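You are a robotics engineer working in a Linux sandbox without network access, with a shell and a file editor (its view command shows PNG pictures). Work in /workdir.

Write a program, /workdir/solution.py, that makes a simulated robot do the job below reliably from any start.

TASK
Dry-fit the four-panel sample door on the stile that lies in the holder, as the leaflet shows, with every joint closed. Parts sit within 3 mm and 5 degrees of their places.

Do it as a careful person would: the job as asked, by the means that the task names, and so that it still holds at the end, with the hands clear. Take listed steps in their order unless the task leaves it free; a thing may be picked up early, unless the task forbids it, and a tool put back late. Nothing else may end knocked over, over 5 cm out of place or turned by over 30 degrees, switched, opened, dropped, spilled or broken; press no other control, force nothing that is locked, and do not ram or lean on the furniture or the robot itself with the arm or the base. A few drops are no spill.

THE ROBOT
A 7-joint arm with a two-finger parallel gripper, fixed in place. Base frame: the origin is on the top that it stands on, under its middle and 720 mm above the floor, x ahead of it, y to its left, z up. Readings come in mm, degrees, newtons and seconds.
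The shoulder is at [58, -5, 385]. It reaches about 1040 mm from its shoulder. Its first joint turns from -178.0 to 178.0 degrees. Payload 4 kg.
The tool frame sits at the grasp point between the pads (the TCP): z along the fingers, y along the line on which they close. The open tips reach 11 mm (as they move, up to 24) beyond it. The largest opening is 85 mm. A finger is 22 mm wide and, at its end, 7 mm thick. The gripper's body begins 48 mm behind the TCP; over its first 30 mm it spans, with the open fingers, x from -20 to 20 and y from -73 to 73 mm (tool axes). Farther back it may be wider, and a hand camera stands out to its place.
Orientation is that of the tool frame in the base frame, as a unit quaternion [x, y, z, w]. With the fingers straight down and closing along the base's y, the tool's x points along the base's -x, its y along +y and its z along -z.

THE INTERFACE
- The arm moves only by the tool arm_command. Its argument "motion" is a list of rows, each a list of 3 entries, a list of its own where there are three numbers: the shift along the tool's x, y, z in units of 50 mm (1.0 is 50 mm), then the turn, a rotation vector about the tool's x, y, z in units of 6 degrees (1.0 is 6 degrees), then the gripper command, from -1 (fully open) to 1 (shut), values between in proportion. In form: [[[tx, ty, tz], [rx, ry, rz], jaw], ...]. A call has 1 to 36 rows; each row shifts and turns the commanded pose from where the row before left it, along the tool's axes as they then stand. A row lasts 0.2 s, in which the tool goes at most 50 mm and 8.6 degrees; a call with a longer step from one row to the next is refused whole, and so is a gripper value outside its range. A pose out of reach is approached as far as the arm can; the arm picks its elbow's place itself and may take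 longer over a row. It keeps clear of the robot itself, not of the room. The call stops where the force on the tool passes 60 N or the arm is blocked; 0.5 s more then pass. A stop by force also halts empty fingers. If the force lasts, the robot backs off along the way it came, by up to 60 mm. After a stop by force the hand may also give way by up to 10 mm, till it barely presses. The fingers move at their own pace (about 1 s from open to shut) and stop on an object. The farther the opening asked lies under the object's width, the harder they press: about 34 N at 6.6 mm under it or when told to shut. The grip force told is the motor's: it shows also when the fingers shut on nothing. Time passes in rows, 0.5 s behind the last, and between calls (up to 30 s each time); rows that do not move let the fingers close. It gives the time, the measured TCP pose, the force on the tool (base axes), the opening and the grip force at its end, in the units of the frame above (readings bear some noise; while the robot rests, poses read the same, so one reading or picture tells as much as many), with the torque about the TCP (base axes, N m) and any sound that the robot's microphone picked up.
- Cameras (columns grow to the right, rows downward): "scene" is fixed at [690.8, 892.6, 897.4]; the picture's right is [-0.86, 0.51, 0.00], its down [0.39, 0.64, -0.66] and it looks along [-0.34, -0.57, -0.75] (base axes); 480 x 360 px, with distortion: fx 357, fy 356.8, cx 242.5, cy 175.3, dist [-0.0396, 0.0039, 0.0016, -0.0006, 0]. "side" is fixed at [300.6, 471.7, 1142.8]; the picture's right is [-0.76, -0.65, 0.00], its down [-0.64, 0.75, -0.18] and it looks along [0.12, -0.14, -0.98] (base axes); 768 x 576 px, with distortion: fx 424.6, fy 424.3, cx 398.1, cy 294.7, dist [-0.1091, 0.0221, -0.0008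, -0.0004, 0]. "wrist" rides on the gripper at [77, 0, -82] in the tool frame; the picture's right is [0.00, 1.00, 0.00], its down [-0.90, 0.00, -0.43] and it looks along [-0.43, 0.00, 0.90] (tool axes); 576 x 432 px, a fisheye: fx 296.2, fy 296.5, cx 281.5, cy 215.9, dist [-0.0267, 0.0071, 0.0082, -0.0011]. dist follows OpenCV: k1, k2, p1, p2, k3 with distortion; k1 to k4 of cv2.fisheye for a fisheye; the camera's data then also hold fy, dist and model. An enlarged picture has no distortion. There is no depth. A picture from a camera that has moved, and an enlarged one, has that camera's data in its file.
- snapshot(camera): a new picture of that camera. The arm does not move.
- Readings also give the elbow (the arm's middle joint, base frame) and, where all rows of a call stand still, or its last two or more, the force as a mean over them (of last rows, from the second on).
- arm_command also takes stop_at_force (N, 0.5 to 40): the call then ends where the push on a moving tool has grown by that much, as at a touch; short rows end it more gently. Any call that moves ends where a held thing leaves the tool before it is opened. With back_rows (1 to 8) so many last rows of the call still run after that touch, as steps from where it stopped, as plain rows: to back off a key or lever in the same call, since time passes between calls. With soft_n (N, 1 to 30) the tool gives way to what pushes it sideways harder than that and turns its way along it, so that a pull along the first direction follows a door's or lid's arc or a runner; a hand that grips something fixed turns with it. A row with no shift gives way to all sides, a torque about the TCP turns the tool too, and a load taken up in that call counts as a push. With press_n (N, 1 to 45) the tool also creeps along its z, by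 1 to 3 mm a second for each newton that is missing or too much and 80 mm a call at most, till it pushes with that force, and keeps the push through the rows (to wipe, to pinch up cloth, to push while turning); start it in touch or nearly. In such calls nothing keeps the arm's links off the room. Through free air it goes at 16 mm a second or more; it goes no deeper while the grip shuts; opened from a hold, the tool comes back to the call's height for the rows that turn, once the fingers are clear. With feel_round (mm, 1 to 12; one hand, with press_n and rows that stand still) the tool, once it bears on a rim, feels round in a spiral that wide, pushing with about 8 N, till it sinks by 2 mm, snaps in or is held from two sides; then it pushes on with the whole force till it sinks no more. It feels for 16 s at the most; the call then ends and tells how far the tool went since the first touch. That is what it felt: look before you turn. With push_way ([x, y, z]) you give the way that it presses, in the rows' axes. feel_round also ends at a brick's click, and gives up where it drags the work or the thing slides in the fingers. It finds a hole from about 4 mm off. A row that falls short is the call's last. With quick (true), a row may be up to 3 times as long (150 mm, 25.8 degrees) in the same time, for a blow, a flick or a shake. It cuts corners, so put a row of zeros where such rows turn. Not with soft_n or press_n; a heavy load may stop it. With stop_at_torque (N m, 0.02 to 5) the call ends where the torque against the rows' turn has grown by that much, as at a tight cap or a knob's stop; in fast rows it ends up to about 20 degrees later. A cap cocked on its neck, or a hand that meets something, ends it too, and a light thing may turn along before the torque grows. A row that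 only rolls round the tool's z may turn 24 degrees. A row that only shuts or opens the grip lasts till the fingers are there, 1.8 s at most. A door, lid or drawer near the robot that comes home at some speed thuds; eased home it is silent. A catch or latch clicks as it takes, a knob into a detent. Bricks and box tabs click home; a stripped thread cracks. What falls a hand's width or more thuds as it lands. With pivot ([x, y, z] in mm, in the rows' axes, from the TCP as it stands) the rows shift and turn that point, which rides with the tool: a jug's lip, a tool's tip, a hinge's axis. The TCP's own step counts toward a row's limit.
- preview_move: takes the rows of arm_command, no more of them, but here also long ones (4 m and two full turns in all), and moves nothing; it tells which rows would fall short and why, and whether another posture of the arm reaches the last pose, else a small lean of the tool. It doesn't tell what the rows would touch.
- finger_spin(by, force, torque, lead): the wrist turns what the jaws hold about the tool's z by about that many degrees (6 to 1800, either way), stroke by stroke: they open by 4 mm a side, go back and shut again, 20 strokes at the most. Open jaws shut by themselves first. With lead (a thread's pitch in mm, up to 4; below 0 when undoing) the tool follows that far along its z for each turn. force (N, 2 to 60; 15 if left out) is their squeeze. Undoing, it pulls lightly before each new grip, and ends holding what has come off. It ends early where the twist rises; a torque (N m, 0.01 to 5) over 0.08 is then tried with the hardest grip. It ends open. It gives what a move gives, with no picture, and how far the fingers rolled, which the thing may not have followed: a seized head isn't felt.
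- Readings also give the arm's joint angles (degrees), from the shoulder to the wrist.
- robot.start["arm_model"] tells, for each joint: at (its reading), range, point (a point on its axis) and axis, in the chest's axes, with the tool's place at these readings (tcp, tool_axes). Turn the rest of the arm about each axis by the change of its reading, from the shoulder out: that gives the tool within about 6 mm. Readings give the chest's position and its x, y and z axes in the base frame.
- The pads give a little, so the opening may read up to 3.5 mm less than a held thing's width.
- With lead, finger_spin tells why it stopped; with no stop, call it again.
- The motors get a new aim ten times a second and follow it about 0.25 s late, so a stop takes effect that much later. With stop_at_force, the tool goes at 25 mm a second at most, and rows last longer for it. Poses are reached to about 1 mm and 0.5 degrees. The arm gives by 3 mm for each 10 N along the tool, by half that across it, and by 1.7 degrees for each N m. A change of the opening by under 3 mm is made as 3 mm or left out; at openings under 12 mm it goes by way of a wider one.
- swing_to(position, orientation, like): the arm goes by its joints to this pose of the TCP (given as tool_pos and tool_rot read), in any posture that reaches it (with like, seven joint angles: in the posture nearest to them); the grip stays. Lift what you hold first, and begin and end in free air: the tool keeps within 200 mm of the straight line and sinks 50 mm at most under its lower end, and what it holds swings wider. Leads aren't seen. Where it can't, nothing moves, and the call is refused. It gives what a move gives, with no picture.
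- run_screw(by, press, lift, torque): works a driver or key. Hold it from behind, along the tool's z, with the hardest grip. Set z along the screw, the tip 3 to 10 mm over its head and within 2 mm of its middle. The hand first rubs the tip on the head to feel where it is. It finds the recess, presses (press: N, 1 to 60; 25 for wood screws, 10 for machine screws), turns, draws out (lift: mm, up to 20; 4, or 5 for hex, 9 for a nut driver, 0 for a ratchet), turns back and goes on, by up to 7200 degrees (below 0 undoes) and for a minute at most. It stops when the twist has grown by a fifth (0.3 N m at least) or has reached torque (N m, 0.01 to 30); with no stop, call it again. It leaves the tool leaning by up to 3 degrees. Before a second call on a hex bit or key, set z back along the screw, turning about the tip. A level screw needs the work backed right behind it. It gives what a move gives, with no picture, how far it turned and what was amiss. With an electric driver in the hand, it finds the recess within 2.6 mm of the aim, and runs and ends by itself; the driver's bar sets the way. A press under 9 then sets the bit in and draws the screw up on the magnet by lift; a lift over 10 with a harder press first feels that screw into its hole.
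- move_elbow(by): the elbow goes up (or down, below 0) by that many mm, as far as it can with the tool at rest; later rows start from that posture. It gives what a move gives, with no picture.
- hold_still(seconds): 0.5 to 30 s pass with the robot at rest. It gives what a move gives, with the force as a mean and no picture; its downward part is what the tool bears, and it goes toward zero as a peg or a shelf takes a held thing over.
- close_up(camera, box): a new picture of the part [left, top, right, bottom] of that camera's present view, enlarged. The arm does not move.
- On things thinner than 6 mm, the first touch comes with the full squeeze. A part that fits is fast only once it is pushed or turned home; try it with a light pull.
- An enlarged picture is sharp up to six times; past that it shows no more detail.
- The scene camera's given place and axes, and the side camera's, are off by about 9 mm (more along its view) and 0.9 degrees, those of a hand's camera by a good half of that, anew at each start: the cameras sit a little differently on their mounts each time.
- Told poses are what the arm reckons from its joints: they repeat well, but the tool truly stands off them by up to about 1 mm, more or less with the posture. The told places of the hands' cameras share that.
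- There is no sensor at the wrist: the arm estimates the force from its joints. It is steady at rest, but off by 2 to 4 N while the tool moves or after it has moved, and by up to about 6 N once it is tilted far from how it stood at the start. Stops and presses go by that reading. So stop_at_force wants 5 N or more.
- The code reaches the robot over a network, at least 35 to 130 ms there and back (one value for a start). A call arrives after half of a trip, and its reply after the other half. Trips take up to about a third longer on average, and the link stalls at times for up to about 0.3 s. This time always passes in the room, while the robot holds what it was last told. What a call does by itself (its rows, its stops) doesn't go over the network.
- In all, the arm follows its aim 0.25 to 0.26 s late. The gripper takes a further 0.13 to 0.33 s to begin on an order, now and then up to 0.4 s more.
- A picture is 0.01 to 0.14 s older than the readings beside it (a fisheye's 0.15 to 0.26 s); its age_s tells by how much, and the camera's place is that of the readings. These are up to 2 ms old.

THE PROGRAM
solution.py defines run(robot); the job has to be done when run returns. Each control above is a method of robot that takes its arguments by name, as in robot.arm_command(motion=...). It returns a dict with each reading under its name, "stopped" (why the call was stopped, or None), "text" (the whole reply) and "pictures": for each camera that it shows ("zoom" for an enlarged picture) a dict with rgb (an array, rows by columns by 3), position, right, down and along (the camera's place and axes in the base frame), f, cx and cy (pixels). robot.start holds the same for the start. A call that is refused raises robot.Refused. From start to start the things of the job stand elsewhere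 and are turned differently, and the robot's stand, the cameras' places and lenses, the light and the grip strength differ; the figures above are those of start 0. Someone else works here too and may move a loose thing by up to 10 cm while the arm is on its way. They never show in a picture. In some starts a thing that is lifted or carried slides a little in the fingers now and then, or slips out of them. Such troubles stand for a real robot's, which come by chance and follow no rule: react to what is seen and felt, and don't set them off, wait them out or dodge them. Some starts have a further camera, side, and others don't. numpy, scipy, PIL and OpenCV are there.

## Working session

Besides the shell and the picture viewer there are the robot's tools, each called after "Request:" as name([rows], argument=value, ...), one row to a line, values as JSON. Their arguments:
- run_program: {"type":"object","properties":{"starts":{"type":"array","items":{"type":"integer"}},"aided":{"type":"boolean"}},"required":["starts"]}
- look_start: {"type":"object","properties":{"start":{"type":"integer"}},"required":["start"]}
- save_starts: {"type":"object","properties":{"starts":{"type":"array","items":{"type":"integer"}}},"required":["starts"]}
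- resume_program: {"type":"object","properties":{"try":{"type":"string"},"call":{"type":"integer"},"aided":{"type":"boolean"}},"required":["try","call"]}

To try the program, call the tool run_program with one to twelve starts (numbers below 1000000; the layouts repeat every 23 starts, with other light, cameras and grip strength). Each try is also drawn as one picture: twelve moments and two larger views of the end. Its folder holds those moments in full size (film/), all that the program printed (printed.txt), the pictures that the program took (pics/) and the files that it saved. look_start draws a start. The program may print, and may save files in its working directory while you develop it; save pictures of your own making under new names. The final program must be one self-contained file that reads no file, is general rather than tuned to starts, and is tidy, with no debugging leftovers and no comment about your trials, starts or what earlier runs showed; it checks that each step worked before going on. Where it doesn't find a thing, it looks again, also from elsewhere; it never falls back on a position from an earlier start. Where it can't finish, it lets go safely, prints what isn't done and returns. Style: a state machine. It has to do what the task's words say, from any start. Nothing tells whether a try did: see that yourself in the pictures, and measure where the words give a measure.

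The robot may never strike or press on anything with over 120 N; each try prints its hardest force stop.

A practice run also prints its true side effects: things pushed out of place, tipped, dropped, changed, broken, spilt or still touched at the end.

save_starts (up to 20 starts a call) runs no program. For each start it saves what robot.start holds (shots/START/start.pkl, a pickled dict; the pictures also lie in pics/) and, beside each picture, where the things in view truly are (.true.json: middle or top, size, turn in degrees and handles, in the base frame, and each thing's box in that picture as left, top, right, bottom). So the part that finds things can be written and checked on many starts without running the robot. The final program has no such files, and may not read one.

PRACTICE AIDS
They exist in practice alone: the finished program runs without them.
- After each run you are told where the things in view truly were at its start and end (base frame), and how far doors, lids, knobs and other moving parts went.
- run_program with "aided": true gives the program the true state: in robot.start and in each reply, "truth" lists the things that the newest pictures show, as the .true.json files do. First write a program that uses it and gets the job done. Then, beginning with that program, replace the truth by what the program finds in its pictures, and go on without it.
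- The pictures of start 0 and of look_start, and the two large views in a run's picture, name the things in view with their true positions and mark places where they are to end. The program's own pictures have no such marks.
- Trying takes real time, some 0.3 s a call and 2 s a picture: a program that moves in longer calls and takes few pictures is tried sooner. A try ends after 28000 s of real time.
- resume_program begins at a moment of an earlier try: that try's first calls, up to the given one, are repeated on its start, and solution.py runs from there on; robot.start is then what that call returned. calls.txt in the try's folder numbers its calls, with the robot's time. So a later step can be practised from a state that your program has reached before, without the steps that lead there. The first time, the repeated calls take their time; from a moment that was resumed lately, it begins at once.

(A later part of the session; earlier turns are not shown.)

```bash
cd /workdir && cat src/f_plan.py src/g_steer.py | head -520
```

```text
# ----------------------------------------------------------------------------
# Planning: a grip that takes a part to its seat, or to a place on the way there
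# ----------------------------------------------------------------------------

@dataclasses.dataclass
class Plan:
    cost: float
    grip: Grip
    place: Place
    short: float = 0.0          # how far above the place the hand has to let go
    source: np.ndarray = None   # the pose of the part that the grip refers to
    opening: float = 0.0        # of the hand as it comes down
    aside: float = 0.0          # how far off centre it comes down


class Planner:
    """Searches the grips of a part, and the places where it could be put down and taken anew."""

    MOST_TILT = 63.0
    MOST_STOPS = 3

    def __init__(self, arm, bench, part):
        self.arm, self.bench, self.part = arm, bench, part
        self.things = bench.things(part) + [(ROBOT_POSTS, np.eye(4))]
        self.onward, self.route, self.entry = map(functools.cache, (self.onward, self.route, self.entry))
        self.fitting_grips, self.any_grips, self.slight_grips = (
            sorted(grips, key=cost_of) for grips in (part.fitting_grips(), part.any_grips(), part.slight_grips()))

    def places(self):
        return self.bench.parking_places(self.part)

    def plan(self):
        """The first leg of the way with the fewest stops from where the part is to its seat."""
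        if self.bench.in_the_way(self.part, self.bench.way_in(self.part), 0):
            return None
        here = Place(0, "here", self.part.pose, np.eye(4))
        return next(filter(None, (self.route(here, stops) for stops in range(self.MOST_STOPS + 1))), None)

    def parking(self, grip):
        """Where to put the part down from the grip in which it is."""
        return next(filter(None, (self.onward(grip, stops) for stops in (1, 2))), None)

    def route(self, place, stops):
        """The best way to take the part from a place, if its seat is to come after so many stops."""
        grips = self.any_grips + self.slight_grips * (place.kind == "here") if stops else self.fitting_grips
        best = None
        for grip, twin in itertools.product(grips, range(len(self.part.twins))):
            if best and grip.cost >= (best.grip.cost + 4 if stops else best.cost):
                break
            source = place.target @ self.part.twins[twin]
            if not self.within_reach(source @ grip.pose) or (stops and not self.entry(place, twin, grip)):
                continue
            onward = self.onward(grip, stops)
            if onward and (not best or onward.cost < best.cost) and self.entry(place, twin, grip):
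                cost, opening, aside = self.entry(place, twin, grip)
                if not best or onward.cost + cost < best.cost:
                    best = Plan(onward.cost + cost, grip, onward.place, onward.short, source, opening, aside)
        return best

    def entry(self, place, twin, grip):
        """(cost, opening, how far off centre) with which the hand gets round the part, if it does."""
        source = place.target @ self.part.twins[twin]
        if self.part.has_failed(source @ grip.pose):
            return None
        options = [(abs(aside), grip.opening(2 * abs(aside)), aside) for aside in (0, 4, -4, 9, -9)]
        if place.kind == "here":
            options += [(12, min(grip.width + 5 + 2 * abs(aside), Arm.FULL_OPENING), aside) for aside in (0, 3, -3)]
        for cost, opening, aside in options:
            cost += self.hand_cost(source, grip, opening, aside, least_gap=1)
            if cost < np.inf:
                return cost, opening, aside
        return None

    def onward(self, grip, stops):
        """The best place for a part in this grip, if the seat is to come after so many stops."""
        plans = self.stopovers(grip, stops) if stops else self.seatings(grip)
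        return min(itertools.islice(plans, 4), key=cost_of, default=None)

    def seatings(self, grip):
        for place in self.bench.seats(self.part):
            if self.arm.room(raised(place.target, self.part.clear + 30) @ grip.pose) < 2:
                continue
            for short in range(0, 40, 3) if self.part.step in (3, 4) else (0,):
                cost = grip.cost + short + self.hand_cost(raised(place.target, short), grip, grip.opening())
                if cost < np.inf:
                    yield Plan(cost, grip, place, short)
                    break

    def stopovers(self, grip, stops):
        for place in self.places:
            rest = self.within_reach(place.target @ grip.pose) and self.route(place, stops - 1)
            cost = self.hand_cost(place.target, grip, grip.opening()) if rest else np.inf
            if cost < np.inf:
                yield Plan(grip.cost + place.cost + cost + rest.cost, grip, place)

    def removal(self, blocked):
        """A leg that takes the part well out of the way of some (shape, pose) things."""
        self.places = [place for place in self.places if clearance(self.part.shape, place.target, blocked, 70) == 70]
        return self.route(Place(0, "here", self.part.pose, np.eye(4)), 1)

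    def touches(self, point):
        """Tool poses in which the shut fingers stand on a point."""
        for lean, side in itertools.product((0, 12, 24, -12), (0, 180, 90, -90)):
            tips = shift(*point) @ shift(z=11 * np.sin(np.radians(abs(lean))))
            yield tips @ hand_down(yaw_of(self.bench.door) + side, lean) @ shift(z=-finger_reach(0))

    def is_free(self, tool):
        return self.within_reach(tool) and clearance(hand_shape(0), tool, self.things) > 3

    def dragging(self):
        """The tool poses between which the shut fingers would slide the part to where it can be taken."""
        slides = sorted((slide for share in (0, 0.4, -0.4, 0.75, -0.75) for slide in self.slides(share)),
                        key=operator.itemgetter(0))
        promising = (slide for slide in slides[:250] if self.can_take(slide[1]))
        for _, _, start, end in itertools.chain(promising, slides[:40]):
            for tool in self.touches(start):
                way = [shift(*step) @ tool for step in np.linspace(0, end - start, 7)]
                if all(map(self.is_free, way)):
                    return way[0], way[-1]
        return None

    def slides(self, share):
        """(cost, final pose, start, end) for a finger that drags the part by a point along its top."""
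        shape, half = self.part.shape, self.part.shape.high.max()
        along = half * self.part.pose[:3, shape.high.argmax()]
        plumb = self.part.pose[:3, 3] + share * along + np.outer(np.arange(half, -1, -1), (0, 0, 1))
        start = plumb[shape.holds(apply(inverse(self.part.pose), plumb)).argmax()]
        if not any(map(self.is_free, self.touches(start))):
            return
        things = self.bench.near(start, self.part, within=600)
        least = min(clearance(shape, self.part.pose, things), 0) - 2.5
        for yaw in yaw_of(self.bench.door) + np.arange(0, 360, 15):
            step = apply(spin(z=yaw), (20, 0, 0))
            pose, tip = self.part.pose, start
            for length in range(20, 300, 20):
                ahead = np.sign(share) * np.hypot(share, 1) * half * pose[:3, shape.high.argmax()]
                turn = np.degrees(np.cross(ahead, step)[2] / max(ahead @ ahead, 1))
                pose, tip = shift(*(tip + step)) @ spin(z=turn) @ shift(*-tip) @ pose, tip + step
                if clearance(shape, pose, things) < least or not self.bench.is_safe(pose):
                    break
                if length >= 40:
                    final = self.part.settled(pose)
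                    cost = length / 12 + max(norm(final[:2, 3]) - 650, 0) / 5 + 12 * abs(share)
                    yield cost - clearance(shape, final, things, 45), final, start, tip

    def can_take(self, pose):
        """Whether the hand would get round the part with ease, if it lay so."""
        return any(self.hand_cost(pose @ twin, grip, grip.opening(8)) < np.inf
                   for grip in self.any_grips[:24] for twin in self.part.twins)

    def within_reach(self, tool):
        return (tilt_of(tool) < self.MOST_TILT and abs(tool[2, 1]) < 0.7
                and self.arm.room(tool, withdrawn(tool, 60), raised(tool, 140)) > 2)

    def hand_cost(self, pose, grip, opening, aside=0.0, least_gap=3.0):
        """How tight it is for the hand at a part with this pose; infinite if it can't get there."""
        tool = pose @ grip.pose @ shift(y=aside)
        if not self.within_reach(tool):
            return np.inf
        opened, shut = hand_shape(round(opening)), hand_shape(round(grip.width))
        if min(apply(tool, np.vstack(hand.solids))[:, 2].min() for hand in (opened, shut)) < 1:
            return np.inf
        limb = np.vstack([self.arm.forearm(tool), apply(tool, np.outer((0, -90, -180, -270), (0, 0, 1)))])
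        distances = [shape.distance(apply(inverse(place), limb)) for shape, place in self.things]
        if min(distance[:4].min() for distance in distances) < 55:
            return np.inf
        things = [thing for thing, distance in zip(self.things, distances) if distance.min() < 130]
        gap = clearance(shut, tool, things, 5.0)
        for stand in (withdrawn(tool, back) for back in (0, 20, 55)):
            gap = clearance(opened, stand, things, gap)
            if gap < least_gap or clearance(opened, stand, [(self.part.shape, pose)], 2.0) < 1:
                return np.inf
        return (1.5 * max(4 - gap, 0) + 0.4 * max(20 - self.arm.room(tool, raised(tool, 70)), 0)
                + (max(tilt_of(tool) - 30, 0) / 12) ** 2)


# ----------------------------------------------------------------------------
# Steering a held part into its place
# ----------------------------------------------------------------------------

class Steering:
    """Takes a held part down over a place, and learns on the way by how much the arm misses."""

    TOUCH = 10.0        # N: ends a move that should meet nothing
    DEPTH = 3.6         # how far a part is eased into an opening

    def __init__(self, arm, part, grip, place, aside):
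        self.arm, self.part, self.grip, self.place, self.aside = arm, part, grip, place, np.array(aside)
        self.half_length = np.abs(place.rest[0, :3]) @ part.shape.high
        self.trim = self.last_trim = np.zeros(6)

    def misfit(self):
        """The twist from the place to the held part, taken at its foot."""
        return between(self.place.site, self.arm.pose @ self.part.held @ inverse(self.place.rest))

    def height(self):
        return self.misfit()[2]

    def higher_end(self):
        misfit = self.misfit()
        return misfit[2] + np.radians(abs(misfit[4])) * self.half_length

    def steer(self, height, gain=(0.5, 0.5, 0.3, 0, 0, 0), **options):
        """Take the part's foot to a height over the place; gives what is missing."""
        goal = np.r_[self.aside, height, 0, 0, 0]
        tool = self.place.site @ from_twist(goal + self.trim) @ self.place.rest @ inverse(self.part.held)
        self.arm.follow([tool], step=6, turn=1.5, rest=2, **options)
        if not self.grip.holds(self.arm.opening):
            raise Trouble("the part slipped out")
        error = goal - self.misfit()
        self.last_trim, self.trim = self.trim, np.clip(self.trim + np.multiply(gain, error), -2, 2)
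        note("      steer", goal[:3].round(1), error.round(2), self.arm.force.round(1))
        return error

    def sink(self, height, **options):
        self.steer(height, (0.3, 0.3, 0, 0, 0, 0), **options)

    def square_up(self, height):
        """Turn the part in free air until it stands as it should."""
        slack = np.array([0.5, 1.5, 1]) * np.r_[1, [min(np.degrees(0.35 / self.half_length), 0.4)] * 2]
        for count in range(14):
            error = self.steer(height, (0.5,) * 6)
            if (np.abs(error[3:]) < slack * (1 + count / 14)).all():
                self.trim[3:] = self.last_trim[3:]
                break

    def ease_in(self, gate):
        """Line the part up just over an opening and ease it in; False if the hand is held up."""
        if self.height() > gate + 14:
            self.steer(gate + 8, stop_at_force=self.TOUCH)
            if self.arm.stopped:
                return False
        height = min(self.height(), gate + 8)
        for count in range(8):
            height = max(height - 2.5, min(height, gate + 2.2) - 0.1)
            error = self.steer(height)
            if height < gate + 2.4 and norm(error[:2]) < 0.3 + 0.04 * count:
                break
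        self.trim[:2] = self.last_trim[:2]
        self.sink(gate - 0.8)
        self.sink(gate - self.DEPTH)
        return not self.arm.stopped and self.height() < gate - self.DEPTH / 2

    def lower(self, short, force):
        """Go down until the part bears with this force, or is that far short of its place."""
        for height in np.r_[np.arange(self.height() - 30, short + 8, -30), short or -3.5]:
            self.sink(height, stop_at_force=force)
            if self.arm.stopped:
                break
        note("seated at", self.misfit().round(2), self.arm.force, self.arm.stopped)
```

```bash
cd /workdir && cat dev/replay.py; cat dev/note.py; cat build.sh; cat dev/mkres.py; cat dev/ed.py; cat dev/sum.sh; ls replays
```

```text
# usage: replay.py RUN [solution file with notes]: feeds a try's pictures to the program again
import sys,os,glob,json,pickle,shutil
import numpy as np
from PIL import Image
RUN=sys.argv[1]
src=''.join(open(f).read() for f in sorted(glob.glob((sys.argv[2] if len(sys.argv)>2 else '/workdir/src')+'/[a-z]_*.py')))+open('/workdir/dev/note.py').read()
exec(compile(src,'sol','exec'),globals())
out='/workdir/replays/'+RUN; shutil.rmtree(out,ignore_errors=True); os.makedirs(out); os.chdir(out)
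files=sorted(f for f in glob.glob('/workdir/runs/%s/pics/*.png'%RUN) if not os.path.basename(f).startswith('000'))
def load(f):
    d=json.load(open(f[:-4]+'.json')); d['rgb']=np.array(Image.open(f).convert('RGB')); return d
class Rep:
    class Refused(Exception): pass
    def __init__(s):
        s.start=pickle.load(open('/workdir/shots/%s/start.pkl'%RUN.split('start')[1],'rb')); s.w=85.; s.k=0
    def reply(s,pose,stopped=None):
        a=s.job.arm; j=a.posture(pose)[0]
        return {'t':s.k,'tool_pos':pose[:3,3],'tool_rot':Rotation.from_matrix(pose[:3,:3]).as_quat(),'wrist_force':[0,0,0],'gripper_width':s.w,'stopped':stopped,'joint angles':j.round(),'elbow':[0,0,2000]}
    def arm_command(s,motion,**o):
        p=s.job.arm.aim
        for t,r,jaw in motion: p=p@pose_of(np.array(t)*50,np.array(r)*6)
        s.w=(1-jaw)/2*85
        if jaw==1 and s.job.plan is not None and (s.job.carrying() or any(f.name=='grasp' for f in __import__('traceback').extract_stack())): s.w=s.job.plan.grip.width
        s.last=p; return s.reply(p)
    def swing_to(s,position,orientation,like): return s.reply(pose_of(position,np.degrees(Rotation.from_quat(orientation).as_rotvec())))
    def hold_still(s,seconds): return s.reply(s.job.arm.pose)
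    def picture(s,camera,name):
        if s.k>=len(files): note('OUT OF PICTURES'); os._exit(0)
        f=files[s.k]; s.k+=1; d=load(f)
        if camera=='wrist': miss=norm(np.array(d['position'])-(s.job.arm.pose@s.job.arm.camera)[:3,3])
        else: miss=norm(np.array(d['position'])-s.start['pictures']['scene']['position'])
        if name not in f or miss>25:
            note('DIVERGED',f,camera,name,miss)
            if any(x.name=='look_round' for x in __import__('traceback').extract_stack()): s.k-=1; raise Skip()
            os._exit(0)
        return {'pictures':{name:d}}
    def snapshot(s,camera): return s.picture(camera,camera)
    def close_up(s,camera,box): return s.picture(camera,'zoom')
class Skip(BaseException): pass
_lr=Job.look_round
def lr(self,*a):
    try: return _lr(self,*a)
    except Skip: return []
Job.look_round=lr

if os.environ.get('HOOK'): exec(open(os.environ['HOOK']).read())
r=Rep(); r.job=Job(r); r.job.run()


import pickle
_n=[0]
np.set_printoptions(precision=2,suppress=True,linewidth=200)
def _shape(s):
    for k,v in globals().items():
        if v is s: return k
        if isinstance(v,dict) and k.isupper():
            for kk,vv in v.items():
                if vv is s: return '%s[%r]'%(k,kk)
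    return s.solids
def _view(v):
    d={k:x for k,x in v.__dict__.items() if k not in('rgb','blurred','unblocked','blockers')}
    d['jpg']=cv2.imencode('.jpg',v.rgb.astype(np.uint8),[1,96])[1]
    d['blockers']=[(_shape(s),p,m) for s,p,m in v.blockers]
    return d
def note(*a,fit=None,job=None,views=None,trouble=None):
    if trouble is not None and not isinstance(trouble,Trouble):
        import traceback; a=a+('CRASH',''.join(traceback.format_exception(trouble))); print('CRASH',a)
    if job is not None:
        _n[0]+=1; a=a+('#%d'%_n[0],); b=job.bench
        with open('job%03d.pkl'%_n[0],'wb') as f:
            pickle.dump(dict(views=[_view(v) for v in views],door=b.door,mount=job.arm.mounts,fixtures={_shape(k):v for k,v in b.fixtures.items()},
                parts=[(p.pose,p.astray,p.fitted) for p in b.parts],reply={k:v for k,v in job.arm.reply.items() if k!='pictures'}),f)
    if fit is not None:
        _n[0]+=1; a=a+('#%d'%_n[0],)
        with open('fit%03d.pkl'%_n[0],'wb') as f:
            pickle.dump(dict(views=[_view(v) for v in fit.views],shape=_shape(fit.shape),guess=fit.guess,pose=fit.pose,basis=fit.basis,
                         others=[(_shape(s),p) for s,p in fit.others]),f)
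    with open('log.txt','a') as f: print(*a,file=f)
cd /workdir; cat src/[a-z]_*.py dev/note.py "$@" > solution.py; python3 -m pyflakes solution.py 2>/dev/null; python3 -c "import solution"
# mkres.py RUN jobN : writes /tmp/res.py that restores the bench of that dump and goes on with SURVEY
import sys,pickle,glob,base64,numpy as np
run,n=sys.argv[1],int(sys.argv[2])
d=pickle.load(open(f'/workdir/runs/{run}/job{n:03d}.pkl','rb')); d.pop('views')
s=int(run.split('start')[1])%23
st=pickle.load(open(f'/workdir/shots/{s if s<12 else 0}/start.pkl','rb'))
import json
from PIL import Image
for cam in ('wrist','scene'):
    f=sorted(glob.glob(f'/workdir/runs/{run}/pics/*_{cam}.json'))[0]
    j=json.load(open(f)); im=Image.open(f.replace('.json','.png')); j['size']=im.size
    if cam=='wrist':
        keep={k:st['pictures'][cam][k] for k in ('position','right','down','along')}
        d['wrist_first']=dict(j); j.update(keep)
    st['pictures'][cam]=j
st['pictures']={k:v for k,v in st['pictures'].items() if k in('wrist','scene')}
d['start']=st
print('t at dump',d['reply']['t'])
open('/tmp/res.py','w').write('''
import base64
_D=pickle.loads(base64.b64decode(%r))
def run(robot):
    class R:
        def __getattr__(s,k): return getattr(robot,k)
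    r=R(); r.start=_D['start']
    for p in r.start['pictures'].values(): p['rgb']=np.zeros((p['size'][1],p['size'][0],3),np.uint8)
    j=Job(r); a=j.arm; b=j.bench
    a.read(robot.hold_still(seconds=0.5)); a.aim=a.pose; a.set_jaw(a.opening)
    v=View(robot.snapshot(camera='wrist')['pictures']['wrist']); a.lenses['wrist']=v; a.camera=inverse(a.pose)@v.told
    a.mounts=_D['mount']; b.door=_D['door']; b.calibrated=True; b.fixtures={eval(k):v for k,v in _D['fixtures'].items()}
    for p,(pose,s,f) in zip(b.parts,_D['parts']): p.pose,p.astray,p.fitted=pose,s,f
    j.find_door=lambda: State.SURVEY
    j.run()
'''%base64.b64encode(pickle.dumps(d)))
def rep(f,a,b,n=1):
    p='/workdir/src/'+[x for x in __import__('os').listdir('/workdir/src') if x.startswith(f+'_')][0]; s=open(p).read()
    assert s.count(a)>=1,(f,a)
    assert n!=1 or s.count(a)==1,('many',f,a)
    open(p,'w').write(s.replace(a,b))
def cut(f,a,b,new):
    p='/workdir/src/'+[x for x in __import__('os').listdir('/workdir/src') if x.startswith(f+'_')][0]; s=open(p).read()
    i=s.index(a); j=s.index(b,i) if b else len(s)
    open(p,'w').write(s[:i]+new+s[j:])
for d in /workdir/runs/$1*; do echo "#### $d"; python3 - $d ${2:-200} <<'P'
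import sys,re
out=[];line=''
for l in open(sys.argv[1]+'/log.txt'):
    w=l.split()
    if l.startswith('INDUCE'): out.append(line); line='DROP %s %s:'%(w[1],w[2])
    elif l.startswith('found'): line+=' found(%s)'%','.join(str(round(float(x))) for x in re.findall(r'-?[\d.]+',l)[:3])
    elif l.startswith('no plan'): line+=' NOPLAN'
    elif l.startswith('plan'):
        m=re.search(r'short \S+ (\w+) \[(.*?)\] tilts (\S+) (\S+)',l); z=round(float(m.group(2).split()[2]))
        if m.group(1)!='seat' or float(w[1])>12: line+=' %s@%d(%d/%d)'%(m.group(1),z,float(m.group(3)),float(m.group(4)))
    elif l.startswith('MET'): line+=' MET'
    elif l.startswith('BLOCKED'): line+=' blk'
    elif l.startswith('gap'): line+=' g%.0f'%max(float(x) for x in re.findall(r'-?[\d.]+',l)[:2])
    elif l.startswith('swing refused'): line+=' noswing'
    elif l.startswith('==') and w[1] in('SURVEY','MAKE_ROOM','DRAG','PARK','SET_DOWN','GIVE_UP','RECOVER'): line+=' '+{'SURVEY':'S','RECOVER':'R'}.get(w[1],w[1])
out.append(line)
for o in out: print(' ',o[:int(sys.argv[2])])
P
done
040_start22
044_start116
044_start120
```

```bash
cd /workdir && sed -n 1,420p src/h_job.py
```

```text
# ----------------------------------------------------------------------------
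# The job
# ----------------------------------------------------------------------------

State = enum.Enum("State", "FIND_DOOR CALIBRATE SURVEY HUNT CHOOSE MAKE_ROOM DRAG APPROACH GRASP CARRY ALIGN ENTER "
                           "BACK_OFF LOWER RELEASE INSPECT PRESS PARK SET_DOWN RECOVER GIVE_UP CLEAR END")


class Job:
    """The state machine: each state is the method of that name and returns the next state."""

    HAND_HEIGHT = 245.0     # of the empty hand over the bench while it travels
    CLEAR_HEIGHT = 325.0    # and where it may swing freely
    CARRY_HEIGHT = 65.0     # least height of a carried part
    HOVER = 22.0            # of a part over its first opening
    OPEN_JOINT = 1.8        # a joint that gapes by more is pressed home
    NUDGES = ((0, 0), (0.8, 0), (0, 0), (1.6, 0), (0.3, 1), (0.3, -1),      # offsets along and across the door to
              (-0.9, 0), (0, 1.8), (0, -1.8), (-2, 0), (2.5, 0))            # try in turn where a part does not go in
    LOOKOUTS = ((0, -40), (-90, 110), (80, -130), (40, 40))
    MOST_TRIES = 30

    def __init__(self, robot):
        self.robot = robot
        self.arm = Arm(robot)
        self.bench = Bench()
        self.part = self.plan = self.steering = None
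        self.felt_gap = np.inf
        self.free_end = 1       # the end of the part that went down when its other end last caught
        self.tries = collections.Counter()

    def run(self):
        state = State.FIND_DOOR
        while state is not State.END:
            if self.count(state) > self.MOST_TRIES and state not in (State.GIVE_UP, State.CLEAR):
                state = State.GIVE_UP
            note("==", state.name, self.part.name if self.part else "", self.arm.reply["t"], self.arm.reply["joint angles"])
            try:
                state = getattr(self, state.name.lower())()
            except Exception as trouble:    # a failed check, a refused call or a fit that broke down
                note("TROUBLE", repr(trouble), trouble=trouble)
                print(f"{state.name}: {trouble}")
                state = {State.GIVE_UP: State.CLEAR, State.CLEAR: State.END}.get(state, State.RECOVER)
        left = ", ".join(part.name for part in self.bench.loose())
        print(f"Not done, still to fit: {left}." if left else "The door is fitted, with every joint closed.")

    def count(self, event):
        """How often this has now happened with the present part."""
        self.tries[event, self.part] += 1
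        return self.tries[event, self.part]

    def carrying(self):
        return self.part is not None and self.part.held is not None

    # -- getting about and looking

    def hand_points(self):
        return hand_shape(round(self.arm.opening)).points

    def travel(self, goal, step=30.0):
        """Go up, over everything on the way and down to the goal; a carried part stays as low as it can."""
        arm, body = self.arm, self.hand_points()
        arm.anchors = {}
        if self.carrying():
            relief, floor = Relief(self.bench.things(self.part)), self.CARRY_HEIGHT
            body = np.vstack([body, apply(self.part.held, self.part.shape.points)])
            way = arm.way_to(at_height(goal, arm.aim[2, 3]), 0.8 * step, 5.5)
            if self.part.kind == "rail" and self.plan.place.kind == "seat":
                way = self.off_the_edge(way)
            way = [arm.aim, *map(self.off_the_robot, way[:-1]), way[-1]]
        else:
            relief, floor = Relief(self.bench.things()), self.HAND_HEIGHT
            if arm.far_from(self.aloft(goal), 30):
                arm.move(self.aloft(arm.aim), step=step)
                arm.swing(self.aloft(goal))
            way = [arm.aim] + arm.way_to(goal, 0.9 * step, 7.5)
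        heights = np.array([tool[2, 3] + relief.lift(apply(tool, body), floor) for tool in way])
        for _ in range(3 if self.carrying() and self.part.kind == "stile" else 1):
            heights = np.maximum(heights, np.r_[heights[1:], 0])
        heights = np.maximum.accumulate(heights) if self.carrying() else np.maximum(heights, np.r_[0, heights[:-1]])
        way = [*map(arm.eased, map(at_height, way, heights)), goal]
        turn = abs(arm.posture(goal)[0][6] - arm.reply["joint angles"][6])
        for leg in np.array_split(way, min(1 + turn // 90, len(way))):      # the elbow drifts as the hand turns
            arm.move(*leg, step=step, turn=8)
            note("leg", self.carrying(), arm.reply["joint angles"], arm.reply["elbow"])
            arm.raise_elbow()

    def off_the_edge(self, way):
        """The way, bent so that it is soon in line with the door: a tall part is not carried along the bench's edge."""
        across = self.bench.door[:3, 1]
        offset = across * (across @ (way[-1] - self.arm.aim)[:3, 3])
        return [shift(*(offset * (left - left ** 4))) @ tool
                for left, tool in zip(np.linspace(1, 0, len(way) + 1)[1:], way)]

    def off_the_robot(self, tool):
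        """The pose, moved outward till the carried part is clear of the robot."""
        part, outward = self.part, apply(spin(z=self.arm.bearing(tool[:3, 3])), (5, 0, 0))
        while clearance(part.shape, at_height(tool @ part.held, 250), [(ROBOT_POSTS, np.eye(4))], 20) < 20:
            tool = shift(*outward) @ tool
        return tool

    def aloft(self, tool):
        """The pose raised, if need be, to where the hand may swing freely; rolled if the wrist would pass its stop."""
        def lifted(low):
            return self.arm.eased(raised(low, max(height - apply(low, self.hand_points())[:, 2].min(), 0)))

        tops = [apply(pose, shape.corners())[:, 2].max() for shape, pose in self.bench.things()]
        height = max(self.CLEAR_HEIGHT, max(tops) + 60)
        roll = self.arm.posture(lifted(tool))[0][6] - self.arm.posture(tool)[0][6]
        return lifted(tool @ spin(z=wrap(roll)) if abs(roll) > 180 else tool)

    def rise(self):
        """Take the empty hand up, well clear of everything, and the arm to its usual posture."""
        self.arm.move(self.aloft(self.arm.aim))
        if self.arm.far_from(self.arm.aim):
            self.arm.swing(self.arm.aim)

    def look_from(self, *tools):
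        """Go to the first of these poses that is well within reach, and stay over the things there."""
        relief = Relief(self.bench.things())
        tools = [raised(tool, relief.lift(apply(tool, self.hand_points()))) for tool in tools]
        tool = max(tools, key=lambda tool: min(self.arm.room(tool), 10))
        if self.arm.room(tool) < 0:
            return False
        self.travel(tool, step=45)
        return True

    def overlook(self, points):
        """Pictures of the bench round some points, from high up."""
        arm, views = self.arm, []
        for point in points:
            yaws = [arm.bearing(point) + turn for turn in (0, -45, 45, -90, 90)]
            targets = [apply(spin(z=yaw), (40, 0, 0)) + (*point[:2], 0) for yaw in yaws]
            if self.look_from(*(arm.looking_at(target, yaw, lean, 500, 25 - lean)
                                for target, yaw in zip(targets, yaws) for lean in (12, 20, 28, 2, -8))):
                views.append(arm.snapshot())
        return views

    def look_round(self, point, radius):
        """Enlarged pictures of a place from all the sides that the arm can get to."""
        arm, views = self.arm, []
        for turn, leans in ((-90, (-3, 8, 18)), (0, (-3, 8, 18)), (0, (35, 25)), (90, (-3, 8, 18))):
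            yaw = arm.bearing(point) + turn
            if self.look_from(*(arm.looking_at(point, yaw, lean, 370, 8 + max(lean - 20, 0)) for lean in leans)):
                views.append(arm.close_up(point + radius * np.vstack([np.eye(3), -np.eye(3)])))
        return views

    def measure(self, views, shape, guess, spread, *without, pivot=(0, 0, 0)):
        """Fit a shape among the other things."""
        fit = Fit(views, shape, guess, spread, self.bench.near(apply(guess, pivot), *without), pivot)
        note("   fit", between(guess, fit.pose).round(2), "sup", fit.support.round(2), "seen", fit.seen.round(),
             "score", round(fit.score, 2), fit=fit)
        return fit

    def anchor(self, camera, views, shape, pose, spread, *without, pivot):
        """Shift a camera, till the hand next travels, so that it shows a thing where that is taken to be."""
        if self.carrying():
            without += (self.part,)
            for view in views:
                view.blockers.append((self.part.shape, view.hand @ self.part.held, 0.6))
        fit = self.measure(views, shape, pose, spread, *without, pivot=pivot)
        if fit.score < 0.6 or fit.count < 30:
            return False
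        self.arm.anchors[camera] = pose @ inverse(fit.pose)
        for view in views:
            view.pose = self.arm.anchors[camera] @ view.pose
        return True

    # -- finding things

    def find_door(self):
        """Look for the holder in the fixed picture, or else all round with the hand camera."""
        if self.count("door") == 1:
            views = [self.arm.snapshot("scene")]
        else:
            views = self.overlook([apply(spin(z=yaw), (420, 0, 0)) for yaw in (-60, -20, 20, 60)])
        for _, holder in Survey(views).candidates(HOLDER_OUTLINE, 3):
            views = self.overlook([apply(holder, (x, 0, 0)) for x in (-120, 120)])
            if self.bench.find_door(views, holder[:3, 3]):
                return State.CALIBRATE
        return State.FIND_DOOR if self.tries["door", None] < 3 else State.GIVE_UP

    def calibrate(self):
        """Find how the hand camera sits, and the door's exact place, from six views of its ends."""
        arm, bench = self.arm, self.bench
        sightings = []
        for x, turn, lean, distance in ((180, -80, 10, 230), (180, 0, 25, 420), (180, 80, 10, 330),
                                        (-170, 80, 10, 330), (-170, 0, -15, 420), (-170, -80, 10, 330)):
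            point = apply(bench.door, (x, 0, 20))
            yaw = arm.bearing(point) + turn
            if self.look_from(*(arm.looking_at(point, yaw, lean + extra, distance) for extra in (0, -12, 12, -24))):
                sightings.append((arm.close_up(apply(bench.door, slab(120, 30, 0, 20, x))), (x, 0, 20)))
        guesses = [Fit([view], STILE_IN_HOLDER, bench.door, (5, 5, 5, 0.8, 0.8, 0.8), pivot=pivot).pose
                   for view, pivot in sightings]
        for spread in ((2, 0.6), (1.2, 0.2)):
            fits = [self.measure([view], STILE, guess, np.repeat(spread, 3), STILE, pivot=pivot)
                    for (view, pivot), guess in zip(sightings, guesses)]
            mount, door, agreeing = calibrate([fit for fit in fits if min(fit.score, fit.support[0]) > 0.7], bench.door)
            note("mount", twist_of(mount).round(2), "door", twist_of(door).round(2), agreeing)
            guesses = [door] * len(sightings)
            for view, _ in sightings:
                view.pose = view.told @ mount
        if agreeing < 4:
            return State.FIND_DOOR
        arm.mounts["wrist"], bench.door, bench.calibrated = mount, door, True
        return State.SURVEY

    def survey(self):
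        """Find the loose parts; each time that one stays missing, look from elsewhere."""
        x, y = self.LOOKOUTS[(self.tries[State.SURVEY, self.part] - 1) % len(self.LOOKOUTS)]
        views = self.overlook([apply(self.bench.door, (x + along, y, 0)) for along in (-380, -170, 0, 170, 380)])
        note("survey", job=self, views=views)
        self.bench.find_loose_parts(views)
        note([(p.name, None if p.pose is None else twist_of(p.pose).round(1).tolist()) for p in self.bench.loose()])
        if "scene" not in self.arm.mounts:
            self.calibrate_scene()
        return State.HUNT if any(part.pose is None for part in self.bench.loose()) else State.CHOOSE

    def calibrate_scene(self):
        """Find how the fixed camera sits, from the things that the hand camera has found."""
        arm, door = self.arm, self.bench.door
        things, view = assembly(self.bench.things(ROBOT_PLATE, LEAFLET), 4.0), arm.snapshot("scene")
        eye = view.told[:3, 3]
        fit = Fit([view], things, np.eye(4), (9, 9, 9, 0.9, 0.9, 0.9), pivot=eye)
        note("scene coarse", fit.score, fit.count)
        views = [arm.close_up(apply(fit.pose @ door, slab(220, 200, -30, 60, x, -30)), 0, "scene")
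                 for x in (-330, -110, 110, 330)]
        for spread in (5, 3):
            fit = Fit(views, things, fit.pose, np.repeat((spread, spread / 15), 3), pivot=eye)
        note("scene", twist_of(inverse(view.told) @ inverse(fit.pose) @ view.told), fit.score, fit.count)
        if fit.score > 0.65:
            arm.mounts["scene"] = inverse(view.told) @ inverse(fit.pose) @ view.told

    def hunt(self):
        """Find the parts that have fallen, wherever and however they lie; the largest first."""
        bench = self.bench
        for part in sorted(bench.loose(), key=lambda part: -part.shape.high.prod()):
            searched = []
            while part.pose is None and len(searched) < 3:
                guesses = bench.guess_fallen(part, bench.survey, 1, searched=searched)
                if not guesses:
                    break
                searched.append(guesses[0][:3, 3])
                views = self.look_round(searched[-1], part.shape.high.max() + 45)
                note("hunt", part.name, twist_of(guesses[0]).round(), job=self, views=views)
                bench.find_fallen(part, views, searched[-1])
        return State.CHOOSE

    def choose(self):
        """Take up a part of the leaflet's next step that the hand can get at; first what lies astray."""
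        loose = self.bench.loose()
        if not loose:
            return State.CLEAR
        due = [part for part in loose if part.step == loose[0].step]
        missing = next((part for part in due if part.pose is None), None)
        if missing and self.count("missing") < 3:
            if not missing.astray:
                return State.SURVEY
            self.part = missing     # it may have dropped into its seat
            return State.INSPECT
        pairs = [(part, piece) for part in due for piece in loose
                 if piece.shape is part.shape and piece.pose is not None]
        for part, piece in sorted(pairs, key=lambda pair: (not pair[1].astray, pair[1].step)):
            part.change_places(piece)
            plan = Planner(self.arm, self.bench, part).plan()
            if plan:
                self.part, self.plan, part.pose = part, plan, plan.source
                return State.APPROACH
            note("no plan", part.name, twist_of(part.pose).round())
            part.change_places(piece)
        self.part = due[0]
        if self.count("stuck") > (10 if pairs else 3):
            return State.GIVE_UP
        if pairs and self.tries["stuck", self.part] % 2 == 0:
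            self.part = pairs[self.tries["stuck", self.part] // 2 % len(pairs)][1]
            return State.MAKE_ROOM
        for part, piece in pairs:
            for doubtful in [piece] + self.bench.in_the_way(piece, self.bench.way_in(part), 0):
                doubtful.pose = None
        return State.SURVEY

    def make_room(self):
        """The hand can't get at the part or its seat: put what is in the way somewhere else."""
        bench, stuck = self.bench, self.part
        blocked, on_seat = [(stuck.shape, stuck.pose)], bench.in_the_way(stuck, bench.way_in(stuck), 0)
        for other in on_seat + bench.in_the_way(stuck, blocked, 30):
            plan = Planner(self.arm, bench, other).removal(blocked + bench.way_in(stuck)[:1])
            if plan and self.count(other) < 3:
                self.part, self.plan, other.pose = other, plan, plan.source
                return State.APPROACH
        self.part = on_seat[0] if on_seat else stuck
        return State.DRAG

    def drag(self):
        """Slide the part under the shut finger tips to where it lies freer."""
        part, arm = self.part, self.arm
        way = Planner(arm, self.bench, part).dragging()
        if way:
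            start, end = way
            note("drag", twist_of(start).round(), twist_of(end).round())
            arm.set_jaw(0)
            self.travel(raised(start, 25))
            arm.follow([raised(start, -12)], step=5, stop_at_force=7)
            note("touched", arm.pose[2, 3] - start[2, 3], arm.force, arm.stopped)
            press = dict(press_n=9, push_way=(-arm.aim[2, :3]).tolist())
            arm.follow([], rest=5, **press)
            note("pressed", arm.pose[2, 3] - start[2, 3], arm.force, arm.stopped)
            arm.follow([at_height(end, arm.aim[2, 3])], step=5, stop_at_force=22, **press)
            note("dragged", between(end, arm.pose), arm.force, arm.stopped)
            arm.follow([raised(arm.aim, 60)], step=10, rest=2)
            arm.aim = arm.pose
        part.pose, part.astray = None, True
        return State.SURVEY

    def not_there(self):
        """The part is not where it was thought to be."""
        self.part.pose = None
        self.part.astray |= self.count("not there") > 2
        return State.SURVEY

    # -- picking up

    def approach(self):
        """Look at the part from over its grip."""
        part, arm, plan = self.part, self.arm, self.plan
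        note("plan", round(plan.cost, 1), twist_of(plan.grip.pose).round(), plan.grip.axis, plan.grip.width, "open", plan.opening, "aside", plan.aside, "short", plan.short,
             plan.place.kind, twist_of(plan.place.target).round(), "tilts", tilt_of(part.pose @ plan.grip.pose), tilt_of(plan.place.target @ plan.grip.pose))
        arm.set_jaw(plan.opening)
        tool = part.pose @ plan.grip.pose
        above = raised(tool, {"rail": 75, "stile": 335}.get(part.kind, 150))
        if part.kind != "rail" and tilt_of(tool) < 31:
            above = shift(*(0.7 * (part.pose[:3, 3] - apply(above, HAND_CAMERA))[:2])) @ above
        part.failures.append(tool)
        if not self.look_from(above, raised(tool, 150), raised(tool, 70), tool @ shift(z=-150), tool @ shift(z=-90)):
            raise Trouble("the part is out of reach")
        fit = self.look_at_rest((3, 3, 1.5, 0.7, 0.3, 1.5), margin=14)
        if fit is None:
            return self.not_there()
        part.pose, turn = fit.pose, part.turn_in(fit)
        if turn is not None and self.count("turned over") % 3:
            part.pose = fit.pose @ turn
            part.failures.pop()
            return State.CHOOSE
        return State.GRASP

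    def look_at_rest(self, spread, margin=10):
        """The fit of the part, if all its edges show where it is taken to be; the spread is an upright part's."""
        part = self.part
        if part.astray:
            spread = np.repeat(0.6 * np.reshape(spread, (2, 3)).max(1), 3)
        view = self.arm.close_up(apply(part.pose, part.shape.points), margin)
        fit = self.measure([view], part.shape, part.pose, spread, part)
        return fit if fit.score > 0.6 and fit.support[:3][fit.seen[:3] > 6].min(initial=1) > 0.4 else None

    def grasp(self):
        """Look once more from near by, take the part and lift it."""
        part, arm, plan = self.part, self.arm, self.plan
        offset = plan.grip.pose @ shift(y=plan.aside)
        far, near = (withdrawn(part.pose @ offset, by) for by in (75, 60))
        arm.move(arm.eased(at_height(far, max(arm.aim[2, 3], far[2, 3]))))
        arm.move(far, near, step=10, stop_at_force=1.5 * Steering.TOUCH)
        fit = self.look_at_rest((1, 1, 0.7, 0.3, 0.2, 0.5))
        if fit is None:
            return self.not_there()
        part.pose = fit.pose
        tool = part.pose @ offset
        arm.follow([withdrawn(tool, 50), tool], step=10, stop_at_force=Steering.TOUCH)
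        if norm(between(tool, arm.pose)[:3]) > 5:
            note("MET", between(tool, arm.pose).round(1), arm.force, arm.stopped)
            raise Trouble("the hand met something on its way down")
        arm.follow([raised(arm.aim, 1.5)] * bool(arm.stopped), rest=0)
        arm.grip(0)
        note("opening", arm.opening, "force", arm.force, "off", between(tool, arm.pose).round(2))
        if not plan.grip.holds(arm.opening):
            raise Trouble("the grip missed")
        part.held = shift(y=plan.aside) @ inverse(arm.pose) @ part.pose
        if not self.look_in_hand(1.0 if part.astray else 0.3):
            part.held = None
            raise Trouble("the part is not in the fingers as it should be")
        arm.move(raised(arm.aim, 35), step=5, stop_at_force=20)
        part.failures.pop()
        return State.CARRY

    def look_in_hand(self, slide=1.0):
        """Find how the part sits in the fingers, where it may have slid or swung; False if it doesn't show."""
        part, arm, grip = self.part, self.arm, self.plan.grip
        view = arm.close_up(apply(arm.pose @ part.held, part.shape.points), 18)
        tool = view.hand
        closing, plumb = np.eye(3)[grip.axis], np.abs((tool @ part.held)[2, :3])
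        spread = np.r_[np.maximum(2 - 0.8 * closing, 4 * plumb), 2.5 * closing + (1 - closing) * (0.7 - 0.3 * plumb)]
        spread = np.minimum(spread, np.maximum(slide * spread, (1.2, 1.2, 1.2, 0.6, 0.6, 0.6)))
        pivot = apply(inverse(part.held), (0, 0, 5))
        fits = []
        for swing, sag in ((0, 0), (0, 10), (7, 4), (-7, 4), (15, 4), (-15, 4), (0, 20), (25, 4), (-25, 4)):
            guess = raised(tool @ shift(z=5) @ spin(y=swing) @ shift(z=-5) @ part.held, -sag)
            fits.append(self.measure([view], part.shape, guess, spread, part, pivot=pivot))
            if fits[-1].score > 0.72:
                break
        fit = max(fits, key=lambda fit: fit.score)
        if fit.score < 0.58:
            return False
        if "scene" in arm.anchors:
            views, fits = [view] + self.scene_views(fit.pose), []
            for along in (0, 6, -6, 12, -12, 19, -19):
                fits.append(self.measure(views, part.shape, fit.pose @ shift(along), (1.5, 1, 1.5, 0.7, 1, 0.4), part))
                if fits[-1].support[0] > 0.55:
                    break
            both = max(fits, key=lambda fit: fit.score + fit.support[0])
            fit = both if both.score > min(0.72, fit.score - 0.05) else fit
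        part.pose, part.held = fit.pose, inverse(tool) @ fit.pose
        note("   in hand", twist_of(grip.pose @ part.held).round(2))
        return True

    def scene_views(self, pose, below=0.0):
        """Enlarged pictures from the fixed camera of the part in some pose, and of what is round and below it."""
        corners = apply(pose, self.part.shape.corners() * 1.1)
        halves = [corners[:4], corners[4:]] if self.part.kind == "stile" else [corners]
        return [self.arm.close_up(np.vstack([half, half - (0, 0, below)]), 6, "scene") for half in halves]
```

```bash
cd /workdir && sed -n 420,800p src/h_job.py
```

```text
    # -- carrying and fitting

    def gates(self):
        """The heights over its place at which the part has to find an opening."""
        return {"seat": self.part.gates, "slot": [SLOT_TOP - SLOT_FLOOR], "spot": []}[self.plan.place.kind]

    def clear_height(self):
        return self.part.clear if self.plan.place.kind == "seat" else sum(self.gates())

    def hover(self):
        """The tool pose that holds the part a little above all that is at its place."""
        return raised(self.plan.place.target, self.clear_height() + self.HOVER) @ inverse(self.part.held)

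    def carry(self):
        self.travel(self.hover())
        return State.ALIGN

    def rail_views(self):
        """Pictures of the tops of the rails: the one ahead of the hand, or for the top stile all three."""
        part, arm, hover = self.part, self.arm, self.hover()
        camera, views = hover @ arm.camera, []
        rails = sorted(self.bench.rails(), key=lambda rail: norm(rail.pose[:2, 3] - camera[:2, 3]))
        if part.kind != "stile":
            rails = [max((rail for rail in rails if abs(rail.seat[0, 3] - part.seat[0, 3]) < 120),
                         key=lambda rail: (rail.pose[:3, 3] - hover[:3, 3]) @ hover[:3, 0])]
        for rail in rails:
            if part.kind == "stile":
                top = apply(rail.pose, (0, 0, 80))
                rays = [camera[:3, :3] @ (side * 0.4, -0.12, 1) for side in (-1, 1)]
                tools = [shift(*(top - camera[:3, 3] - ray * (top[2] - camera[2, 3]) / ray[2])) @ hover
                         for ray in rays]
                arm.move(max(tools, key=lambda tool: min(arm.room(tool), 10)), rest=2)
            views.append(arm.close_up(apply(rail.pose, slab(RAIL_WIDTH[rail.size], THICK, 50, 94))))
        if part.kind == "stile":
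            arm.move(hover)
        return views

    def sight_place(self):
        """Set both cameras right on what the part is to go into; False if neither shows it."""
        part, arm, bench, place = self.part, self.arm, self.bench, self.plan.place
        mouth = place.site[:3, 3] + (0, 0, self.gates()[0])
        if place.kind == "slot":
            shape, pose, same = STAND, bench.fixtures[STAND], [STAND]
            views = [arm.close_up(apply(place.site, slab(150, 130, -12, 8)))]
        elif part.kind == "rail":
            shape, pose, same = STILE, bench.door, [STILE]
            mortise = slab(RAIL_WIDTH[part.size] + 50, THICK, -10, 10)
            views = [arm.close_up(mouth + apply(spin(z=yaw_of(pose)), mortise))]
        else:
            shape, pose, same, views = RAIL_TOPS, bench.door, bench.rails(), self.rail_views()
        yaw = 0.7 if place.kind == "slot" else 0.3 if part.kind == "stile" else 0.05
        spread, pivot = (1.5, 1.5, 0.6, 0.1, 0.05, yaw), apply(inverse(pose), mouth)
        self.anchor("wrist", views, shape, pose, spread, *same, pivot=pivot)
        if "scene" in arm.mounts:
            views = self.scene_views(raised(place.target, self.gates()[0] + 25), 55)
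            if shape is RAIL_TOPS:
                shape, same, spread = FRAME, same + [STILE], (1.5, 1.5, 0.6, 0.4, 0.05, yaw)
            self.anchor("scene", views, shape, pose, spread, *same, pivot=pivot)
        return bool(arm.anchors)

    def align(self):
        """See the part and its place with the hand turned as it now is, and square the part up over it."""
        part, place = self.part, self.plan.place
        self.arm.anchors = {}
        if not self.look_in_hand():
            return State.SET_DOWN
        if place.kind != "spot":
            if self.sight_place():
                self.look_in_hand()
            elif self.count("unseen") > 3:
                return State.SET_DOWN
        along, across = self.NUDGES[self.tries["blocked", part] % len(self.NUDGES)]
        along *= self.free_end
        if part.kind == "panel":    # only the end under the hand lets itself be guided in
            along += 0.35 * place.site[:3, 0] @ self.hover()[:3, 0]
        self.steering = Steering(self.arm, part, self.plan.grip, place, (along, across))
        self.steering.square_up(self.clear_height() + 12)
        return State.ENTER

    def enter(self):
        """Ease the part through its openings."""
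        steering = self.steering
        for gate in self.gates():
            entered = steering.ease_in(gate)
            if entered and self.part.kind != "rail":
                self.look_in_hand(0.5)
                entered = steering.higher_end() < gate - (1.0 if "scene" in self.arm.anchors else 0.0)
                note("   higher end", round(steering.higher_end() - gate, 2), steering.misfit())
            if not entered:
                note("BLOCKED at", steering.misfit().round(2), gate, self.arm.force)
                self.tries["no mortise", self.part] += gate < TENON
                return State.BACK_OFF
        return State.LOWER

    def back_off(self):
        """The part is held up: lift it and try a little to one side, or in the end take it anew."""
        part, steering = self.part, self.steering
        turn = self.count("blocked") % len(self.NUDGES)
        if turn == 1:
            self.free_end = np.copysign(1, steering.misfit()[4])
        self.arm.follow([raised(self.arm.aim, self.clear_height() + self.HOVER - steering.height())], step=4)
        if turn:
            return State.ALIGN
        if self.tries.pop(("no mortise", part)) > 5 and part.kind == "stile":
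            part.held = part.held @ spin(z=180)     # its groove takes the tenons but no mortise does: it is reversed
        return State.PARK

    def lower(self):
        self.steering.aside *= self.part.tenoned
        self.steering.lower(self.plan.short, 12 if self.plan.place.kind == "seat" else 7)
        return State.RELEASE

    def let_go(self):
        arm = self.arm
        arm.follow([at_height(arm.aim, arm.pose[2, 3])], rest=0)
        arm.grip(min(self.plan.grip.width + 16, Arm.FULL_OPENING))
        self.part.pose, self.part.held = arm.pose @ self.part.held, None
        self.part.astray = True
        arm.move(withdrawn(arm.aim, 60), step=10)

    def release(self):
        self.let_go()
        return State.INSPECT if self.plan.place.kind == "seat" else State.CHOOSE

    # -- checking

    def find_in_door(self):
        """The pose of the part at or over its seat, if it shows there."""
        part, arm, bench = self.part, self.arm, self.bench
        seat = part.pose = bench.door @ part.seat
        shape, same = (STILE, [STILE]) if part.kind == "rail" else (FRAME, [STILE, *bench.rails()])
        region = np.vstack([apply(seat, part.shape.corners() * 1.2), apply(bench.door, [(part.seat[0, 3], 0, 10)])])
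        views, fits = [], []
        for sides, leans in (((90, -90, 0, 180), (20, 10, 30)), ((-90, 90), (-30, -20, -8)), ((-55, -125), (-30, -8))):
            if not self.look_from(*(arm.looking_at(seat[:3, 3], yaw_of(seat) + side, lean, 300, 5)
                                    for side in sides for lean in leans)):
                continue
            shots = {"wrist": [arm.close_up(region)]}
            if "scene" in arm.mounts:
                shots["scene"] = self.scene_views(seat, 25)
            fresh = [view for camera, new in shots.items()
                     if self.anchor(camera, new, shape, bench.door, (1, 1, 0.7, 0.1, 0.05, 0.05), *same,
                                    pivot=part.seat[:3, 3]) for view in new]
            views = fresh if len(fresh) > 1 else views + fresh
            for rise in np.arange(0, part.clear + 6, 12) if len(views) > 1 else ():
                fit = self.measure(views, part.shape, raised(seat, rise), (1, 0.7, 4, 0.4, 1, 0.3), part)
                fits += [fit] * bool(fit.covariance[2, 2] < 0.1)
                if fit.score > 0.82:
                    break
            if any(fit.score > 0.78 for fit in fits):
                break
        best = max(fits, key=lambda fit: fit.score, default=None)
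        note("in door", best and round(best.score, 2))
        if best is None or best.score < 0.7:
            return None
        return part.pose_in(best) if part.kind == "rail" else best.pose

    def inspect(self):
        """See that the part is home; else press it there, take it anew or go looking for it."""
        part = self.part
        part.pose, seat = self.find_in_door(), self.bench.door @ part.seat
        if part.pose is None:
            return State.SURVEY
        ends = apply(inverse(seat) @ part.pose, [(side * part.shape.high[0], 0, 0) for side in (-1, 1)])
        gap, felt, self.felt_gap = max(ends[:, 2].max(), -2 - ends[:, 2].min()), self.felt_gap, np.inf
        note("gap", ends[:, 2].round(1), "" if felt > 99 else round(felt, 1))
        if opposed(part.pose, seat):
            return State.CHOOSE
        if (gap < self.OPEN_JOINT and part.kind != "stile") or (felt < self.OPEN_JOINT and gap < TENON / 2):
            part.fitted, part.pose = True, self.bench.door @ part.seat
            return State.CHOOSE
        if gap < part.gates[-1] - 2 and self.count("open joint") % 4:
            return State.PRESS
        return State.CHOOSE

    def press(self):
        """Push the part home with the shut fingers: the stile over both ends, the others toward their higher end."""
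        part, half = self.part, self.part.shape.high[0]
        toward_higher_end = np.clip(part.pose[2, 0] * half, -0.6, 0.6) * half
        spots = {"stile": (RAIL_PLACE["wide"], RAIL_PLACE["narrow"]), "rail": (0,)}.get(part.kind, (toward_higher_end,))
        self.felt_gap = max(map(self.push_at, spots))
        return State.INSPECT

    def push_at(self, x):
        """Push on a point of the part's top; gives how high over its seat the fingers then feel it."""
        part, arm = self.part, self.arm
        top = part.shape.high[2]
        point = apply(part.pose, (x, 0, top))
        home = (self.bench.door @ part.seat)[2, 3] + top
        planner = Planner(arm, self.bench, part)
        tools = list(filter(planner.is_free, planner.touches((*point[:2], home))))
        if not tools:
            return np.inf
        tool = max(tools, key=lambda tool: min(arm.room(tool), 10))
        arm.set_jaw(0)
        self.travel(raised(tool, point[2] - home + 15))
        arm.follow([raised(tool, -12)], step=5, stop_at_force=20)
        gap = arm.pose[2, 3] - tool[2, 3]
        note("felt", x, gap, tilt_of(tool), arm.force, arm.stopped)
        arm.move(raised(arm.aim, 40), step=10)
        return abs(gap)

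    # -- when something goes wrong

    def park(self):
        """Put a part that will not go in down somewhere, so as to take it anew."""
        part, grip = self.part, self.plan.grip
        plan = Planner(self.arm, self.bench, part).parking(Grip(0, inverse(part.held), grip.axis, grip.width))
        if plan:
            self.plan = dataclasses.replace(self.plan, place=plan.place, short=0.0)
        return State.CARRY

    def set_down(self):
        """Lower the part, tilted as it is, onto the barest spot within reach, and let go."""
        part, arm = self.part, self.arm
        pose = arm.aim @ part.held
        x, y, _ = pose[:3, part.shape.high.argmax()]
        level = shift(*pose[:3, 3]) @ spin(z=np.degrees(np.arctan2(y, x)))
        corner = apply(inverse(level) @ pose, part.shape.corners()).max(0)
        spots = sorted(self.bench.free_spots(corner), key=operator.itemgetter(0))
        for (_, site), yaw in itertools.product(spots, (0, 180)):
            tool = raised(site, corner[2]) @ spin(z=yaw) @ inverse(level) @ arm.aim
            if arm.room(tool, raised(tool, 250)) > 2 and clearance(hand_shape(85), tool, self.bench.things(part)) > 5:
                self.travel(raised(tool, 45))
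                break
        arm.follow([at_height(arm.aim, 0)], step=5, stop_at_force=8)
        self.let_go()
        part.pose = None
        return State.SURVEY

    def recover(self):
        """Back off; carry on if the part is still in the fingers, else see where things now are."""
        part, arm = self.part, self.arm
        arm.wait(1.5)
        if self.carrying() and self.plan.grip.holds(arm.opening):
            arm.follow([raised(arm.aim, 25)], step=5, stop_at_force=25)
            arm.free_elbow()
            return State.CARRY if self.count("hitch") % 4 else State.SET_DOWN
        over_seat = self.carrying() and norm((self.bench.door @ part.seat - arm.pose @ part.held)[:2, 3]) < 25
        if self.carrying():
            part.last, part.known, part.held, part.astray = arm.pose @ part.held, False, None, True
        if self.plan is not None:
            arm.grip(self.plan.opening)
        arm.follow([arm.eased(withdrawn(arm.aim, 40))], step=10)
        arm.free_elbow()
        self.rise()
        if not self.bench.calibrated:
            return State.FIND_DOOR
        return State.INSPECT if over_seat else State.SURVEY

    def give_up(self):
        if self.carrying():
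            self.set_down()
        return State.CLEAR

    def clear(self):
        """Take the hand well clear of the door."""
        self.rise()
        return State.END


def run(robot):
    Job(robot).run()
```

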